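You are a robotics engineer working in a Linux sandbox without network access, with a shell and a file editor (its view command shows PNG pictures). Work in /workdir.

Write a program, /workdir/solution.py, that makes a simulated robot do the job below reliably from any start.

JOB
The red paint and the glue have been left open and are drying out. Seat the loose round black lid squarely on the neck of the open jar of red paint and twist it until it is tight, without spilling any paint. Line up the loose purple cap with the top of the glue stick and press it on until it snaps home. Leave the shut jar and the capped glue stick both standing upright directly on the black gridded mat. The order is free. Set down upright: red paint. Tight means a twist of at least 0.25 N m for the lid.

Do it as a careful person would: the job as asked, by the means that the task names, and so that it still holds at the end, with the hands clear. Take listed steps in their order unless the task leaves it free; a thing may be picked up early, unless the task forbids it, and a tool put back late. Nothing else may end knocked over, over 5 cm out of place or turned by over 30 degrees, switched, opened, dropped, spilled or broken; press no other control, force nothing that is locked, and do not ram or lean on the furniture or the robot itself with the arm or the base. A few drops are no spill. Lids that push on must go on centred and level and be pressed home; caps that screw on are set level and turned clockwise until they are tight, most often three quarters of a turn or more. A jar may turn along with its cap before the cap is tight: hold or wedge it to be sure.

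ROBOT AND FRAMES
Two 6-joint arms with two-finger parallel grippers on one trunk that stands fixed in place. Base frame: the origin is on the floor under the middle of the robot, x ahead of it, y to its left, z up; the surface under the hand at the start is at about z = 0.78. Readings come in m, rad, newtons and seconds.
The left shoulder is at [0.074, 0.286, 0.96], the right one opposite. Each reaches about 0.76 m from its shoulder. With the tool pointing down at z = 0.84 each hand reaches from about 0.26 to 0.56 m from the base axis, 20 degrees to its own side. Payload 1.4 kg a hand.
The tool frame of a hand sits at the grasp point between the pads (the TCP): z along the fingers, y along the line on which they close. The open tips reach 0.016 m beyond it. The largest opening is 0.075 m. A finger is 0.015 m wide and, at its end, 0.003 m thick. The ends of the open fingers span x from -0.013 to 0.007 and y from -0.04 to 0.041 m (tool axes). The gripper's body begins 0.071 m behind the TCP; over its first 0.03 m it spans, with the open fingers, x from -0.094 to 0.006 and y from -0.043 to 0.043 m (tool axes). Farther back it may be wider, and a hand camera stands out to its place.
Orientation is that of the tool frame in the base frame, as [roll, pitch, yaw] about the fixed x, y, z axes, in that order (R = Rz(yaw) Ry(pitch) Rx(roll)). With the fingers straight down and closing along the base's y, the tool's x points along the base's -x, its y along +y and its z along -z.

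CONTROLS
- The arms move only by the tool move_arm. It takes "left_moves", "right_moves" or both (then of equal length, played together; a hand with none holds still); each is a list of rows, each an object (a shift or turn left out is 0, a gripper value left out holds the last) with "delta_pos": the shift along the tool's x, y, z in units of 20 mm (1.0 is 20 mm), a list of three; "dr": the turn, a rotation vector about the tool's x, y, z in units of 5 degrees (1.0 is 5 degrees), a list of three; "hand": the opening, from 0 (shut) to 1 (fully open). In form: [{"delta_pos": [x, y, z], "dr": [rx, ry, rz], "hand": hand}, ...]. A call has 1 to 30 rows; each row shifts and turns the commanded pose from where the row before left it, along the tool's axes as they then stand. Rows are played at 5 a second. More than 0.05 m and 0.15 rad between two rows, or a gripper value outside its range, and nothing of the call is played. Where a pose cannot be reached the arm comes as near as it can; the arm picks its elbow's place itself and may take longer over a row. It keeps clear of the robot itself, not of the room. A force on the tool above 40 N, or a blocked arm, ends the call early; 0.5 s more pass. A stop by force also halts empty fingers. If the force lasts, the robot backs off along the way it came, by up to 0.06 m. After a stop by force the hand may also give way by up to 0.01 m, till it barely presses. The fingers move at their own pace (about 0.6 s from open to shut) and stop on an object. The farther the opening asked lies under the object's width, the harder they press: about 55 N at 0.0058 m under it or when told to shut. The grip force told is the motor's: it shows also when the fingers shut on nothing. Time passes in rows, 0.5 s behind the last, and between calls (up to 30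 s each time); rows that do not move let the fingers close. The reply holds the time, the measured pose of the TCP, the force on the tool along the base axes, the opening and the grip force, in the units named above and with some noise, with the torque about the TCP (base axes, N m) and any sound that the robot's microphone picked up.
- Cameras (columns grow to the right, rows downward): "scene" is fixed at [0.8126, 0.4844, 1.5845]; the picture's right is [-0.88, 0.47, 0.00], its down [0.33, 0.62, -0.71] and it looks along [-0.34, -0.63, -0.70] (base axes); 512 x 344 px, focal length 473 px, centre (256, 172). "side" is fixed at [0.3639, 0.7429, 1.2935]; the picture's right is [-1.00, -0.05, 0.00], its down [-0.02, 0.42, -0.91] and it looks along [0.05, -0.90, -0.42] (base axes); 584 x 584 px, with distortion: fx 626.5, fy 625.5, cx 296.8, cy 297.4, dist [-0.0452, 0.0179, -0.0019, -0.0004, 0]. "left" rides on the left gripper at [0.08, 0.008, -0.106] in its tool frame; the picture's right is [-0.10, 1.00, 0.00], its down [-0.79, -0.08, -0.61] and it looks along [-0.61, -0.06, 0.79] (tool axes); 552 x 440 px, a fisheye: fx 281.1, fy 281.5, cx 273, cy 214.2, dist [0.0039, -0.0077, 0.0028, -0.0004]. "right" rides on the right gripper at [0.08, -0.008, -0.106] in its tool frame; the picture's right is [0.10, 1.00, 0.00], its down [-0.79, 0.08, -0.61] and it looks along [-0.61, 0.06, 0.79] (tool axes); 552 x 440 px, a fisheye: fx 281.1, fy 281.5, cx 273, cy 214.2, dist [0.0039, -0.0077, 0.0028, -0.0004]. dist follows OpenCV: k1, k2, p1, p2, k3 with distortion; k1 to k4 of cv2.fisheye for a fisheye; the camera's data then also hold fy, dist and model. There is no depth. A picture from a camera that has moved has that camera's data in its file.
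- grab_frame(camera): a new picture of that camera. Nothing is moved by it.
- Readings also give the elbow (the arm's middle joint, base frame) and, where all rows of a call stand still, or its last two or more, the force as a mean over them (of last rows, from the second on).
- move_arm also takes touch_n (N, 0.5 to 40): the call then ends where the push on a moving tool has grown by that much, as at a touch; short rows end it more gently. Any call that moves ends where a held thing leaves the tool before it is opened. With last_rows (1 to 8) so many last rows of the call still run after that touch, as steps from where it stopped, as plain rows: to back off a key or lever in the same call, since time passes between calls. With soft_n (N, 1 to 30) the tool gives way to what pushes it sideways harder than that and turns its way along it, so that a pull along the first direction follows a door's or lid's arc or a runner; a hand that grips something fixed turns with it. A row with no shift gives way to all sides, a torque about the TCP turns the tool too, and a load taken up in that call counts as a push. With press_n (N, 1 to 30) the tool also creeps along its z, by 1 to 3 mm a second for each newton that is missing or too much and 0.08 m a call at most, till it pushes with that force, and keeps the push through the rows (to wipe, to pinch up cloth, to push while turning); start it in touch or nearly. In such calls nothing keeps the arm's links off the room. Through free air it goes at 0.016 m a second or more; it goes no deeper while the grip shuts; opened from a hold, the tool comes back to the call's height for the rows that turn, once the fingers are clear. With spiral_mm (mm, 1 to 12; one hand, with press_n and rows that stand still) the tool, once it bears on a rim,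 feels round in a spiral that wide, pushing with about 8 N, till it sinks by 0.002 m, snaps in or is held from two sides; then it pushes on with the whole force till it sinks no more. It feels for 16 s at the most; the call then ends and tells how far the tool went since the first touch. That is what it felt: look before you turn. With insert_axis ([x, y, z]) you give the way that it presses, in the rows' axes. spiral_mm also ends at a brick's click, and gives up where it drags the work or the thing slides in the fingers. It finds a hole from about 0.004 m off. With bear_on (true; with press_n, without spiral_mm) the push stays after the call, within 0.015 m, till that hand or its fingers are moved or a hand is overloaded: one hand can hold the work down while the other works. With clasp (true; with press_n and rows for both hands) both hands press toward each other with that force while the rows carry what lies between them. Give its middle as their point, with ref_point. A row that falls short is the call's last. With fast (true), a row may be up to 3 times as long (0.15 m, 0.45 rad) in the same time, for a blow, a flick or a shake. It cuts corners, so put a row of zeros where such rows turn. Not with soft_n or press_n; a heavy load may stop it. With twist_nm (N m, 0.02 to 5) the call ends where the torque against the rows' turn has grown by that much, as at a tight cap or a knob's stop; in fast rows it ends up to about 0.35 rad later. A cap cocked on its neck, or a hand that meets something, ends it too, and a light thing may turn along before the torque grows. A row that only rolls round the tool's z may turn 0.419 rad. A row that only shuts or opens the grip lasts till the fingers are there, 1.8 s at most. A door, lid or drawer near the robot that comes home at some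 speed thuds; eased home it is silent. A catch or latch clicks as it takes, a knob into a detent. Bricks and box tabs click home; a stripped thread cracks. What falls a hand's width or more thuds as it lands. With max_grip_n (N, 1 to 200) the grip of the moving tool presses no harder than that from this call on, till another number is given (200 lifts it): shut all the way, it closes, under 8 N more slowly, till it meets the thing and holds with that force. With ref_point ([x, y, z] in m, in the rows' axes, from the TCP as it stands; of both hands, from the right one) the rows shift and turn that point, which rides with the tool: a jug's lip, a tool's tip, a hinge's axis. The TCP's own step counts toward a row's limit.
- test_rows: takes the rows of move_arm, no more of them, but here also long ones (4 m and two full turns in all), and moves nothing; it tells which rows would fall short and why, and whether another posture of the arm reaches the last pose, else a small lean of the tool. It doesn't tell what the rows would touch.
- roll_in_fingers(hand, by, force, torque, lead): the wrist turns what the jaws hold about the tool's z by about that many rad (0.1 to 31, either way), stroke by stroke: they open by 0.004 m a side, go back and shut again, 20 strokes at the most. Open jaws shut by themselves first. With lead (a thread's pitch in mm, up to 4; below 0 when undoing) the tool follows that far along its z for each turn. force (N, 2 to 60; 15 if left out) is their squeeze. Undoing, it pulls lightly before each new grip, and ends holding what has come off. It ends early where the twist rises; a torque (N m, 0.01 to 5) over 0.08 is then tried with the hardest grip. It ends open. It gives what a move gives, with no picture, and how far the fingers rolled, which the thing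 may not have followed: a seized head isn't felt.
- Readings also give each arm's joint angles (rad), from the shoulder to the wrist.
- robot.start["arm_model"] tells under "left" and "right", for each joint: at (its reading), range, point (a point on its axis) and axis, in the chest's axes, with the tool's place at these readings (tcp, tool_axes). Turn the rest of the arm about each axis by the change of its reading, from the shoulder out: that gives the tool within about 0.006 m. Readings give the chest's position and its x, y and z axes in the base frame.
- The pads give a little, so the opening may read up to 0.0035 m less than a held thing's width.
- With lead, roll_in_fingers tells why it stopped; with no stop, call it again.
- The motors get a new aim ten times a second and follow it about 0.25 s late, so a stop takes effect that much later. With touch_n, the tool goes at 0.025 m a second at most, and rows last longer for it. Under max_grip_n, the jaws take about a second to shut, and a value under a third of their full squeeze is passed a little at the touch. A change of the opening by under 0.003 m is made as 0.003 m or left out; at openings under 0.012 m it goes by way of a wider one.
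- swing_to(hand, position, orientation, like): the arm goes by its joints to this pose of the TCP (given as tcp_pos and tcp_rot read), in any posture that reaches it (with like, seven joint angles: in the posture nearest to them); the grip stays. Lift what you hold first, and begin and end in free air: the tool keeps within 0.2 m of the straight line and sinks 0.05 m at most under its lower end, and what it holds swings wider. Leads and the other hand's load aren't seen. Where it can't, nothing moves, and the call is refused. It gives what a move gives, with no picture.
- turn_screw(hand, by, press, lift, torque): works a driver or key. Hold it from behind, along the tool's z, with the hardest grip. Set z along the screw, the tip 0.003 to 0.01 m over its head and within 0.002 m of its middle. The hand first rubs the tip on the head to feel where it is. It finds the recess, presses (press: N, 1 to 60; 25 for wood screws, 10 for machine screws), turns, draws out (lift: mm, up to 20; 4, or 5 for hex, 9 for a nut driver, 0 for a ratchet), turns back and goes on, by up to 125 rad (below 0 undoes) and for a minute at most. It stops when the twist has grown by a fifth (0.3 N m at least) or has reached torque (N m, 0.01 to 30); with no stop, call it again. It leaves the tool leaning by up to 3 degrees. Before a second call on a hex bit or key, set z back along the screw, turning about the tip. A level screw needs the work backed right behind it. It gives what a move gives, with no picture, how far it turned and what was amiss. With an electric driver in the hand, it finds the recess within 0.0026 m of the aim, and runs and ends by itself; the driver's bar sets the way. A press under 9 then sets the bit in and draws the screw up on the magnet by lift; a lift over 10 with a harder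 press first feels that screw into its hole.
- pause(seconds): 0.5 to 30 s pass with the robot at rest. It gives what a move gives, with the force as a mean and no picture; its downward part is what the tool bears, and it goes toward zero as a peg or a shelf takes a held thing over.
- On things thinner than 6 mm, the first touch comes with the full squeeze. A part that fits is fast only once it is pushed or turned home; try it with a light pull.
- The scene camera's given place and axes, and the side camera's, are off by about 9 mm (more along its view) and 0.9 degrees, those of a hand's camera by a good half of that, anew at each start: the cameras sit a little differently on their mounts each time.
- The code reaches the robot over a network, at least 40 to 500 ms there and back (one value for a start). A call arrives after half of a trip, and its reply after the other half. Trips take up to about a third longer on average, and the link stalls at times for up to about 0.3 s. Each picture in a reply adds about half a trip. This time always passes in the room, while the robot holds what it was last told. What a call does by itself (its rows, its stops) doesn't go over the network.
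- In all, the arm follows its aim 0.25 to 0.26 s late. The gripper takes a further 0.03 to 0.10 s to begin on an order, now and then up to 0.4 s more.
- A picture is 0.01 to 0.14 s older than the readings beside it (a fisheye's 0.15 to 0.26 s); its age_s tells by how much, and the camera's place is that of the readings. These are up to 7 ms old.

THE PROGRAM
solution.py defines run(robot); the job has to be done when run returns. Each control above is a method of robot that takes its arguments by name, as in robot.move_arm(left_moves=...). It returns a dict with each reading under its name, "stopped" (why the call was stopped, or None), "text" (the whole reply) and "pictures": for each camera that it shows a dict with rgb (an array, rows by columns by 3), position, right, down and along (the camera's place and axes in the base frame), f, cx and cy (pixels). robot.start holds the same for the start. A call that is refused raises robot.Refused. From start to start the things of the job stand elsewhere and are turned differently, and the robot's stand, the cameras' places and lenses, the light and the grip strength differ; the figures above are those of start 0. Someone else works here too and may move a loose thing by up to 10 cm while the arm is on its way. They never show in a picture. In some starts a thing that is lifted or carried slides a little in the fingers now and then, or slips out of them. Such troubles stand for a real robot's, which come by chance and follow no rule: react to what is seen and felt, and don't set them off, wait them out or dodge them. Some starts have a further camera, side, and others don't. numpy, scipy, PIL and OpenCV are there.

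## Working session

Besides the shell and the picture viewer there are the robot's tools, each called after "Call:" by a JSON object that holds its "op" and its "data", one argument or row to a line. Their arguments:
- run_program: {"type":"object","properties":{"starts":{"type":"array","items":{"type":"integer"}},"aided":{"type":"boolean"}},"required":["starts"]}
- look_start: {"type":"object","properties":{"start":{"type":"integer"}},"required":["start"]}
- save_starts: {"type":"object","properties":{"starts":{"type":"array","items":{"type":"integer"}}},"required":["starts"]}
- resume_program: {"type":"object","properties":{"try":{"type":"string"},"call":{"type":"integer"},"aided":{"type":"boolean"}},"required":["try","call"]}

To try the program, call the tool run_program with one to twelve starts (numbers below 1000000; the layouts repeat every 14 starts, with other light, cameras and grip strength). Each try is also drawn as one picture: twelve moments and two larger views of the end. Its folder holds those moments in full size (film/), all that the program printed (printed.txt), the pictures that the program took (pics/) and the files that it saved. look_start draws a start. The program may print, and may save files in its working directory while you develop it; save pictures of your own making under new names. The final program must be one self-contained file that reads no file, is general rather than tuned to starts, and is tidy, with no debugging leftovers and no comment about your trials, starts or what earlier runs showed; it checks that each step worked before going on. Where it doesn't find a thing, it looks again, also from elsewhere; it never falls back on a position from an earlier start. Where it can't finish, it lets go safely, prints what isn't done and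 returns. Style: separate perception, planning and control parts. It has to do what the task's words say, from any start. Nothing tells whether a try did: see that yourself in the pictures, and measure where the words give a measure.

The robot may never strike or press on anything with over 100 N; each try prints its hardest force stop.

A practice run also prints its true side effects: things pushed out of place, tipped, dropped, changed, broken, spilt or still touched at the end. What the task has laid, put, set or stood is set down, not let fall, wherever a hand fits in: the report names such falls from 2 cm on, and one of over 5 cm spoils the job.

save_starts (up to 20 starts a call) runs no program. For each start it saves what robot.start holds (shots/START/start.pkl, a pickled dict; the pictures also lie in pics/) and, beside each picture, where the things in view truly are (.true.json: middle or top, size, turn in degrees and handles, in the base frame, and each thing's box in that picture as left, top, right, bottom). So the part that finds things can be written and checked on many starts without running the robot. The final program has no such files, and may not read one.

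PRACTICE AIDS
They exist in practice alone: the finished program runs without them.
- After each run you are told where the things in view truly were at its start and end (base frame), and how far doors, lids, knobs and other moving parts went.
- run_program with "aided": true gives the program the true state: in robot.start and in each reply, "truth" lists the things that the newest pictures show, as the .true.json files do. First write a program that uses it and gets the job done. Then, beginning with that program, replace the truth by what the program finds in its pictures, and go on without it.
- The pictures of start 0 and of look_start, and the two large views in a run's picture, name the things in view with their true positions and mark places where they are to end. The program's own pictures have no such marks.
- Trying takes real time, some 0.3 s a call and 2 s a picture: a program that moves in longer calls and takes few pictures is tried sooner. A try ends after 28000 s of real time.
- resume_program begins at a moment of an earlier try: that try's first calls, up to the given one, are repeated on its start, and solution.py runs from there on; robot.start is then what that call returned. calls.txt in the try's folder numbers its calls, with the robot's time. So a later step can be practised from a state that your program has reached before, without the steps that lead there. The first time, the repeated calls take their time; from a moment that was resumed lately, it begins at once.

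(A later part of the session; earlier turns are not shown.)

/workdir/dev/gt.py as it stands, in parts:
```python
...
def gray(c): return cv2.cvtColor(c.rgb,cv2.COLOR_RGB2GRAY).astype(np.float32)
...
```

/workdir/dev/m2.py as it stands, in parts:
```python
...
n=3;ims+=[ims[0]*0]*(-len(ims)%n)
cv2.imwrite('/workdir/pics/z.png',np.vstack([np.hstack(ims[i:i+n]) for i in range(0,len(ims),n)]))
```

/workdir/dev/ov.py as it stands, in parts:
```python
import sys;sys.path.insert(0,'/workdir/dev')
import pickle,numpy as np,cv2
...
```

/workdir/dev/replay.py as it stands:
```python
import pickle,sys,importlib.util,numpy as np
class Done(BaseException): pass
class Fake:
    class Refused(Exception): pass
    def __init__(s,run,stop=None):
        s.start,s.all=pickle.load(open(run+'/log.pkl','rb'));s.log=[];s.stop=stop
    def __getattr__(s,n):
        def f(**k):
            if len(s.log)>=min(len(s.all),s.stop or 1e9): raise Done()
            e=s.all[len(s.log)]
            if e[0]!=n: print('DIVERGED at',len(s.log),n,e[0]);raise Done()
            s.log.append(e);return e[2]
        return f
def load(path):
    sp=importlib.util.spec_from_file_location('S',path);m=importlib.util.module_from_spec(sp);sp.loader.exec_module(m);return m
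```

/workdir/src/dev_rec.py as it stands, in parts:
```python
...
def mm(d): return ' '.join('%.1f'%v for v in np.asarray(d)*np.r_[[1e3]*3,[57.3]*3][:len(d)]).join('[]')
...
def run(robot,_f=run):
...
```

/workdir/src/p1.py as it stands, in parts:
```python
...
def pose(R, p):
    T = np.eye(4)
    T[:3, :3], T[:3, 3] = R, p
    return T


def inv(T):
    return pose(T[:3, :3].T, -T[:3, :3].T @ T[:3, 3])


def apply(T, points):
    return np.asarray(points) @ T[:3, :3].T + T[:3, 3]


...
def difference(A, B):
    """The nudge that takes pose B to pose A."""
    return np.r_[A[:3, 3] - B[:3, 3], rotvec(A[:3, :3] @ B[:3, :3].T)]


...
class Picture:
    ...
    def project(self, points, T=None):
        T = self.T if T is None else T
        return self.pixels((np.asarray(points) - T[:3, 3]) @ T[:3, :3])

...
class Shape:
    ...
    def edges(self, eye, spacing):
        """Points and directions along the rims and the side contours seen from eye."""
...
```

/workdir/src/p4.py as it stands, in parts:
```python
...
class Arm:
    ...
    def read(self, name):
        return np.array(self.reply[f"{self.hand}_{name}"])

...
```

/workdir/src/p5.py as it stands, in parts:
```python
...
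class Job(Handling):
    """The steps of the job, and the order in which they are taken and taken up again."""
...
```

```bash
cd /workdir && cp solution.py dev/sol021.py && sed -n '/> .* seat_lid/,$p' runs/021_start16/dev.txt | grep -v '!!' | cut -c1-230 | head -90; python3 - <<'E'
import pickle
st,log=pickle.load(open('/workdir/runs/021_start16/log.pkl','rb'))
print(log[106][2]['text'])
E
sed -n 105,122p runs/021_start16/calls.txt | cut -c1-300
```

```text
> 191 seat_lid
> 191 find paint jar lid
  = 191 transfer (left 0.140 -0.333 [0.36 0.07 0.83] -0.660) 0.0s
> 191 reach left lid 0.011 -0.333 0.140 0.067
  look 193 l lock 0.9/0.2 | jar +157/73/75/100 e[1.2 0.6 -0.8] | stick? | lid +99/95/98/100 e[1.0 0.0 0.1] | cap?
  look 195 l nolock | jar +102/60/70/79 e[1.2 -1.0 -2.5] | stick? | lid +139/90/97/100 e[0.7 -0.2 -0.0] | cap?
  settle 3 [2.4 -0.5 -2.2] -> [-0.5 -0.1 1.2 -0.1 0.2 0.2]
> 198 take left lid
  look 202 l lock 0.6/0.1 | jar +119/62/74/91 e[1.0 -0.4 -2.1] | stick? | lid* 8>64 SLIP [-1.9 1.9 5.2 -4.7 3.6 0.0] e[-1.6 3.3 3.4] t6/1 | cap?
> 202 bring left [0.36 0.07 0.85] -0.660
> 203 lower_onto left paint jar -0.660
  look 204 l lock 0.6/0.1 | jar +123/72/75/59 e[0.4 0.3 -0.0] | stick? -8/8/72/100 | lid* 70>90 e[-0.6 3.3 2.6] t1/5 | cap? -13/29/46/100
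  settle 4 [4.5 -2.1 0.9] -> [-0.5 -0.1 1.6 -0.3 0.2 0.1]
  look 210 l lock 0.4/0.1 | jar +125/71/79/57 e[0.2 0.3 -0.1] | stick? -15/15/70/100 | lid* 58>84 e[-1.2 3.5 2.9] t0/6 | cap? -12/26/48/100
  settle 8 [1.4 1.0 -0.1] -> [-0.0 -1.1 1.7 -0.1 0.3 -0.1]
  look 221 l lock 0.9/0.1 | jar +90/71/77/44 e[0.3 -0.3 -0.5] t0/1 | stick? -13/13/71/100 | lid* 50>77 e[-1.2 3.6 3.2] t0/6 | cap? -12/26/47/100
  look 223 l lock 0.4/0.1 | jar +99/71/80/45 e[-0.1 0.1 -0.5] | stick? -13/13/70/100 | lid* 52>82 e[-1.2 3.0 3.1] t0/5 | cap? -13/28/46/100
  settle 8 [1.4 -2.6 1.5] -> [0.6 -0.4 -0.9 -0.5 -0.1 0.0]
  look 234 l lock 0.9/0.2 | jar +87/67/77/44 e[0.8 -0.2 -0.1] t1/1 | stick? -12/12/70/100 | lid* 52>76 e[-0.8 3.3 2.3] t1/6 | cap? -13/27/47/100
  look 236 l lock 0.5/0.1 | jar +103/70/79/46 e[0.5 0.6 -0.1] | stick? -13/13/70/100 | lid* 55>85 e[-0.3 2.9 2.9] t1/6 | cap? -13/28/48/100
  settle 6 [2.9 -1.5 2.5] -> [-0.0 0.3 -1.2 0.0 -0.0 -0.0]
  look 245 l lock 1.0/0.1 | jar +115/69/79/52 e[0.7 0.1 -0.7] | stick? -12/12/70/100 | lid* 59>91 e[-0.3 3.5 2.8] t0/5 | cap? -13/28/47/100
  look 247 l lock 0.4/0.1 | jar +109/70/78/50 e[0.8 0.0 -0.5] | stick? -7/8/64/100 | lid* 55>90 e[-0.9 3.1 2.7] t1/5 | cap? -12/26/47/100
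  settle 5 [1.8 -0.2 0.2] -> [0.2 -0.0 0.3 0.3 0.1 -0.0]
  look 255 l lock 0.7/0.2 | jar +110/67/79/51 e[0.5 -0.0 -0.7] t1/1 | stick? -13/13/70/100 | lid* 57>91 e[-0.9 3.2 3.0] t1/5 | cap? -9/19/48/100
  look 257 l lock 0.4/0.1 | jar +120/75/79/51 e[0.2 0.1 -0.3] | stick? -12/12/70/100 | lid* 62>86 e[-0.5 3.8 3.0] t1/5 | cap? -13/28/47/100
  settle 6 [2.6 -0.5 1.2] -> [0.1 -0.0 -0.6 0.2 -0.2 0.0]
  look 266 l lock 0.6/0.1 | jar +114/70/78/51 e[0.6 0.0 -0.9] | stick? -10/11/67/100 | lid* 60>90 e[-0.9 3.1 2.8] t1/5 | cap? -13/28/47/100
Setback: the lid does not go onto the paint jar.
> 267 clear_hands
> 269 put_back left
  look 271 l lock 0.4/0.2 | jar +106/72/78/52 e[0.4 0.0 -0.3] | stick? -6/6/73/100 | lid* 67>85 e[-0.6 3.4 3.4] t3/4 | cap? -13/28/48/100
> 271 move lid <22>
  = 271 transfer (left 0.171 None [0.38 0.18 0.78] -0.358) 0.0s
> 271 bring left [0.38 0.18 0.8 ] -0.358
> 272 set_down left [0.38 0.18 0.78] -0.358
  look 273 l nolock | jar +110/49/75/100 e[1.2 -1.7 -2.8] | stick? | lid* 66>94 e[-1.6 2.6 2.9] t1/5 | cap?
Setback while clearing the hands: the place for the lid is taken.
> 273 clear_hands
> 275 put_back left
  look 277 l nolock | jar +116/51/75/100 e[1.5 -1.9 -2.5] | stick? | lid* 69>77 e[-1.0 2.4 3.2] t1/4 | cap?
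> 277 move lid <22>
  = 277 transfer (left 0.171 None [0.38 0.18 0.78] -0.358) 0.0s
> 277 bring left [0.38 0.18 0.8 ] -0.358
> 278 set_down left [0.38 0.18 0.78] -0.358
  look 279 l nolock | jar +131/58/76/100 e[1.4 -2.3 -2.8] | stick? | lid* 69>95 e[-2.1 2.2 3.1] t1/5 | cap?
Setback while clearing the hands: the place for the lid is taken.
> 279 clear_hands
> 281 put_back left
  look 283 l nolock | jar +117/52/75/100 e[1.4 -1.9 -2.5] | stick? | lid* 66>97 e[-1.2 2.6 2.8] t2/4 | cap?
> 283 move lid <22>
  = 283 transfer (left 0.171 None [0.38 0.18 0.78] -0.358) 0.0s
> 283 bring left [0.38 0.18 0.8 ] -0.358
> 284 set_down left [0.38 0.18 0.78] -0.358
  look 285 l nolock | jar +125/56/76/100 e[1.3 -3.0 -3.1] | stick? | lid* 72>96 e[-1.6 2.7 2.4] t1/5 | cap?
Setback while clearing the hands: the place for the lid is taken.
> 285 clear_hands
> 287 put_back left
  look 289 l nolock | jar +124/55/76/100 e[1.7 -2.2 -2.5] | stick? | lid* 70>96 e[-1.2 3.0 2.8] t2/4 | cap?
> 289 move lid <22>
  = 289 transfer (left 0.171 None [0.38 0.18 0.78] -0.358) 0.0s
> 289 bring left [0.38 0.18 0.8 ] -0.358
> 290 set_down left [0.38 0.18 0.78] -0.358
  look 291 l nolock | jar +117/52/76/100 e[1.4 -1.9 -2.5] | stick? | lid* 72>76 e[-1.5 2.7 3.4] t1/5 | cap?
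Setback while clearing the hands: the place for the lid is taken.
> 291 seat_lid
> 291 find paint jar lid
  = 291 transfer (left 0.171 None [0.36 0.06 0.83] -0.669) 0.0s
> 292 reach left lid 0.011 None 0.171 0.067
lution.py", line 1701, in run
    setbacks += not self.attempt(steps()[0][1])
                    ~~~~~~~~~~~~^^^^^^^^^^^^^^^
  File "solution.py", line 1681, in attempt
    step()
    ~~~~^^
  File "solution.py", line 1770, in g
    t=time.process_time();r=f(s,*a,**k)
                            ~^^^^^^^^^^
  File "solution.py", line 1558, in seat_lid
    self.pick(lid, plan)
    ~~~~~~~~~^^^^^^^^^^^
  File "solution.py", line 1408, in pick
    self.reach(arm, thing, thing.grip_height, plan.pick, plan.tilt, opening_for(thing))
    ~~~~~~~~~~^^^^^^^^^^^^^^^^^^^^^^^^^^^^^^^^^^^^^^^^^^^^^^^^^^^^^^^^^^^^^^^^^^^^^^^^^
  File "solution.py", line 1770, in g
    t=time.process_time();r=f(s,*a,**k)
                            ~^^^^^^^^^^
  File "solution.py", line 1372, in reach
    self.go(arm, arm.calibration.joints(stand_off(aim())), opening)
    ~~~~~~~^^^^^^^^^^^^^^^^^^^^^^^^^^^^^^^^^^^^^^^^^^^^^^^^^^^^^^^^
t: 197.7
left_tcp_pos: [0.3516, 0.4246, 1.0354]
left_tcp_rot: [3.142, 0.131, -2.742]
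left_ft_force: [0.0, 0.8, 0.1]
left_mean force: [1.06, 0.2, 0.11]
left_moment: [0.01, 0.01, -0.01]
left_finger_gap: 0.075
left_grasp_force: 0.1
left_joint angles: [-0.403, 0.25, 0.0, 1.307, 1.454, 1.571, -0.003]
left_elbow: [0.1378, 0.3328, 1.2159]
right_tcp_pos: [0.427, -0.154, 0.8815]
right_tcp_rot: [3.115, 0.74, -2.726]
right_ft_force: [-1.7, -1.7, 4.1]
right_mean force: [0.62, 0.42, 25.23]
right_moment: [-0.02, 0.02, -0.02]
right_finger_gap: 0.0218
right_grasp_force: 57.5
right_joint angles: [0.356, 0.12, 0.0, 2.248, 0.035, 1.504, -0.044]
right_elbow: [0.108, -0.2818, 1.2219]
right joints allow a turn about the tool's z of: [2.094, -2.094]
chest position: [-0.0, -0.0002, 0.96]
chest axes: [[1.0, 0.0, 0.0002], [0.0, 1.0, 0.0], [-0.0002, 0.0, 1.0]]
stops so far: 1
stopped in row 6 (right hand): the arm was blocked; the commanded pose is now the measured one
105 193.2 s move_arm
106 195.2 s move_arm
107 197.7 s move_arm
108 199.1 s move_arm
109 200.5 s move_arm
110 202.9 s move_arm
111 203.2 s grab_frame
112 205.4 s move_arm
113 206.9 s move_arm
114 209.3 s move_arm
115 209.6 s grab_frame
116 214.8 s move_arm
117 215.1 s grab_frame
118 217.3 s move_arm
119 218.7 s move_arm
120 221.1 s move_arm
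121 221.4 s grab_frame
122 225.1 s move_arm
```

```bash
cd /workdir && cat dev/ov.py | head -40; cat > dev/rp.py <<'E'
"""replay a run with a given solution file up to a call; returns module, job"""
import sys,io,contextlib
sys.path.insert(0,'/workdir/dev')
from replay import *
import cv2
def replay(run,sol,stop=None,quiet=True,hook=None):
    S=load(sol);J=[]
    f=S.Job.__init__
    def init(s,*a): f(s,*a);J.append(s)
    S.Job.__init__=init
    if hook: hook(S,J)
    r=Fake('/workdir/runs/'+run,stop)
    try:
        with contextlib.redirect_stdout(io.StringIO() if quiet else sys.stdout): S.run(r)
    except Done: pass
    return S,J[0],r
def overlay(S,picture,items,zoom=3,half=90,centre=None,edges=True):
    uv0=picture.project(items[0][1][:3,3]+[0,0,items[0][0].height/2]) if centre is None else np.array(centre)
    x0,y0=int(np.clip(uv0[0]-half,0,picture.gray.shape[1]-2*half)),int(np.clip(uv0[1]-half,0,picture.gray.shape[0]-2*half))
    im=(255*(picture.rgb/255)**.6).astype(np.uint8)[y0:y0+2*half,x0:x0+2*half,::-1]
    im=cv2.resize(im,None,fx=zoom,fy=zoom,interpolation=cv2.INTER_CUBIC)
    for k,(shape,T) in enumerate(items):
        pts=shape.edges(S.apply(S.inv(T),picture.T[:3,3]),0.0015)[0]
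        for u in picture.project(S.apply(T,pts)):
            cv2.circle(im,(int((u[0]-x0+.5)*zoom),int((u[1]-y0+.5)*zoom)),1,[(0,255,0),(0,255,255),(255,255,0),(255,0,255)][k],-1)
    return im
E
cat > dev/d1.py <<'E'
from rp import *
ims=[]
def hook(S,J):
    f=S.Job.take
    def take(s,arm,thing):
        before=thing.pose.copy();p0=arm.picture
        f(s,arm,thing)
        if thing.name=='lid':
            ims.append(overlay(S,p0,[(thing.shape,before)],half=80));ims.append(overlay(S,arm.picture,[(thing.shape,thing.pose),(thing.shape,before)],half=80))
            print(S.mm(S.difference(thing.pose,before)),arm.picture.locked,file=sys.stderr)
    S.Job.take=take
    g=S.slipped_to
    def sl(p,shape,T,o):
        r=g(p,shape,T,o)
        if shape is S.LID: ims.append(overlay(S,p,[(shape,T)]+([(shape,r)] if r is not None else []),half=80))
        return r
    S.slipped_to=sl
S,J,r=replay('021_start16','/workdir/dev/sol021.py',202,hook=hook)
cv2.imwrite('/workdir/pics/z.png',np.hstack(ims))
for n in (195,199,200,202):
    e=r.all[n-1];print(n,e[0],[ (t['centre'],t.get('tilt')) for t in e[2].get('truth',[]) if t['name']=='lid'],e[2]['left_tcp_pos'],e[2]['left_finger_gap'])
E
cd dev && time python3 d1.py
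```

```text
import sys;sys.path.insert(0,'/workdir/dev')
import pickle,numpy as np,cv2
from replay import *
S=load('/workdir/solution.py');ims=[]
for a in sys.argv[1:]:
    run,ns=a.split(':');st,log=pickle.load(open(f'/workdir/runs/{run}/log.pkl','rb'));out,mounts,am,mat=pickle.load(open(f'runs/{run}/truecam.pkl','rb'))
    for n in ns.split(','):
        o=[o for o in out if o['i']==int(n)][0];p=S.Picture(log[int(n)-1][2]['pictures'][o['hand']]);m=mounts[o['hand']]
        c=p.project([0,0,.005],m).astype(int);x0,y0=c[0]-90,c[1]-70;z=4
        im=cv2.resize(p.rgb[y0:y0+130,x0:x0+180,::-1].astype(np.uint8),None,fx=z,fy=z,interpolation=cv2.INTER_CUBIC)
        for s in(-1,1):
            for P,col in(([.0065,s*(o['gap']/2+.0017),.013],(0,255,0)),([.002,s*o['gap']/2,.007],(0,0,255))):
                u=(p.project(P,m)-(x0,y0)+.5)*z;cv2.circle(im,tuple(u.astype(int)),3,col,-1)
        cv2.putText(im,a[4:11]+' '+n+' gap %.1f'%(o['gap']*1e3),(5,15),0,.5,(0,255,0),1);ims.append(im)
cv2.imwrite('pics/z.png',np.vstack([np.hstack(ims[i:i+2]) for i in range(0,len(ims),2)]))Traceback (most recent call last):
  File "/workdir/dev/d1.py", line 19, in <module>
    cv2.imwrite('/workdir/pics/z.png',np.hstack(ims))
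                                      ~~~~~~~~~^^^^^
    return _nx.concatenate(arrs, 1, dtype=dtype, casting=casting)
           ~~~~~~~~~~~~~~~^^^^^^^^^^^^^^^^^^^^^^^^^^^^^^^^^^^^^^^
ValueError: need at least one array to concatenate

real	0m13.187s
user	0m12.100s
sys	0m0.598s
```

View /workdir/pics/z.png

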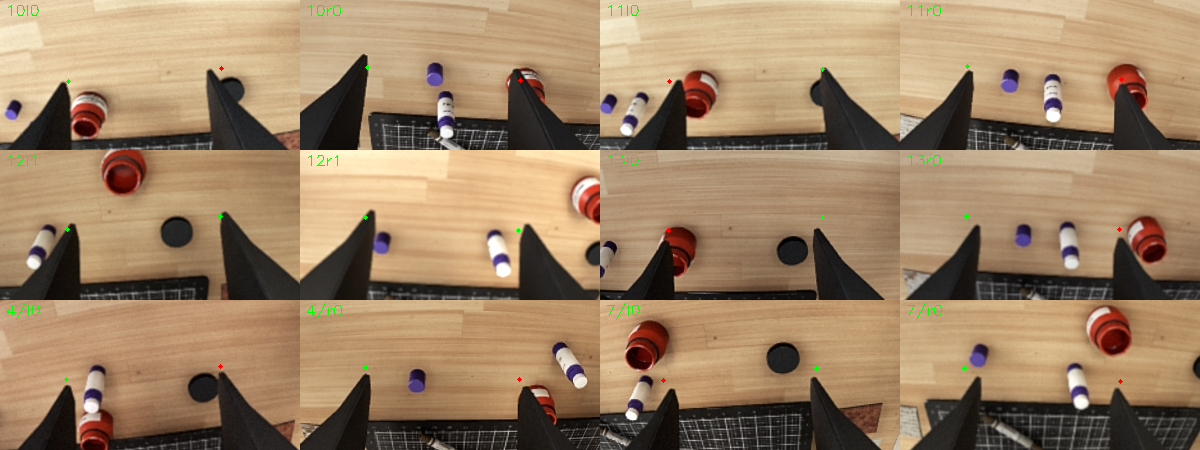

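```bash
cd /workdir && python3 - <<'E'
s=open('dev/replay.py').read()
s=s.replace("""            if len(s.log)>=min(""","""            for rows in (k.get('left_moves'),k.get('right_moves')):
                for i,r in enumerate(rows or []):
                    if np.linalg.norm(r['delta_pos'])*.02>.05 or np.radians(5*np.linalg.norm(r['dr']))>.15:
                        print('FAKE REFUSED',len(s.log),i,np.round(r['delta_pos'],2),np.round(r['dr'],2),file=sys.stderr);raise s.Refused('too far')
            if len(s.log)>=min(""")
open('dev/replay.py','w').write(s)
E
cd dev && time python3 d1.py
```

```text
FAKE REFUSED 117 0 [-2.58 -0.08 -0.54] [ 0.1  -1.76 -0.03]
FAKE REFUSED 124 0 [-3.93 -0.02 -0.69] [ 0.03 -3.   -0.09]
[-1.1 1.0 -2.3 0.2 -0.1 -0.0] False
Traceback (most recent call last):
  File "/workdir/dev/d1.py", line 21, in <module>
    e=r.all[n-1];print(n,e[0],[ (t['centre'],t.get('tilt')) for t in e[2].get('truth',[]) if t['name']=='lid'],e[2]['left_tcp_pos'],e[2]['left_finger_gap'])
                                                                                                               ~~~~^^^^^^^^^^^^^^^^
KeyError: 'left_tcp_pos'

real	0m22.210s
user	0m21.870s
sys	0m1.058s
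```

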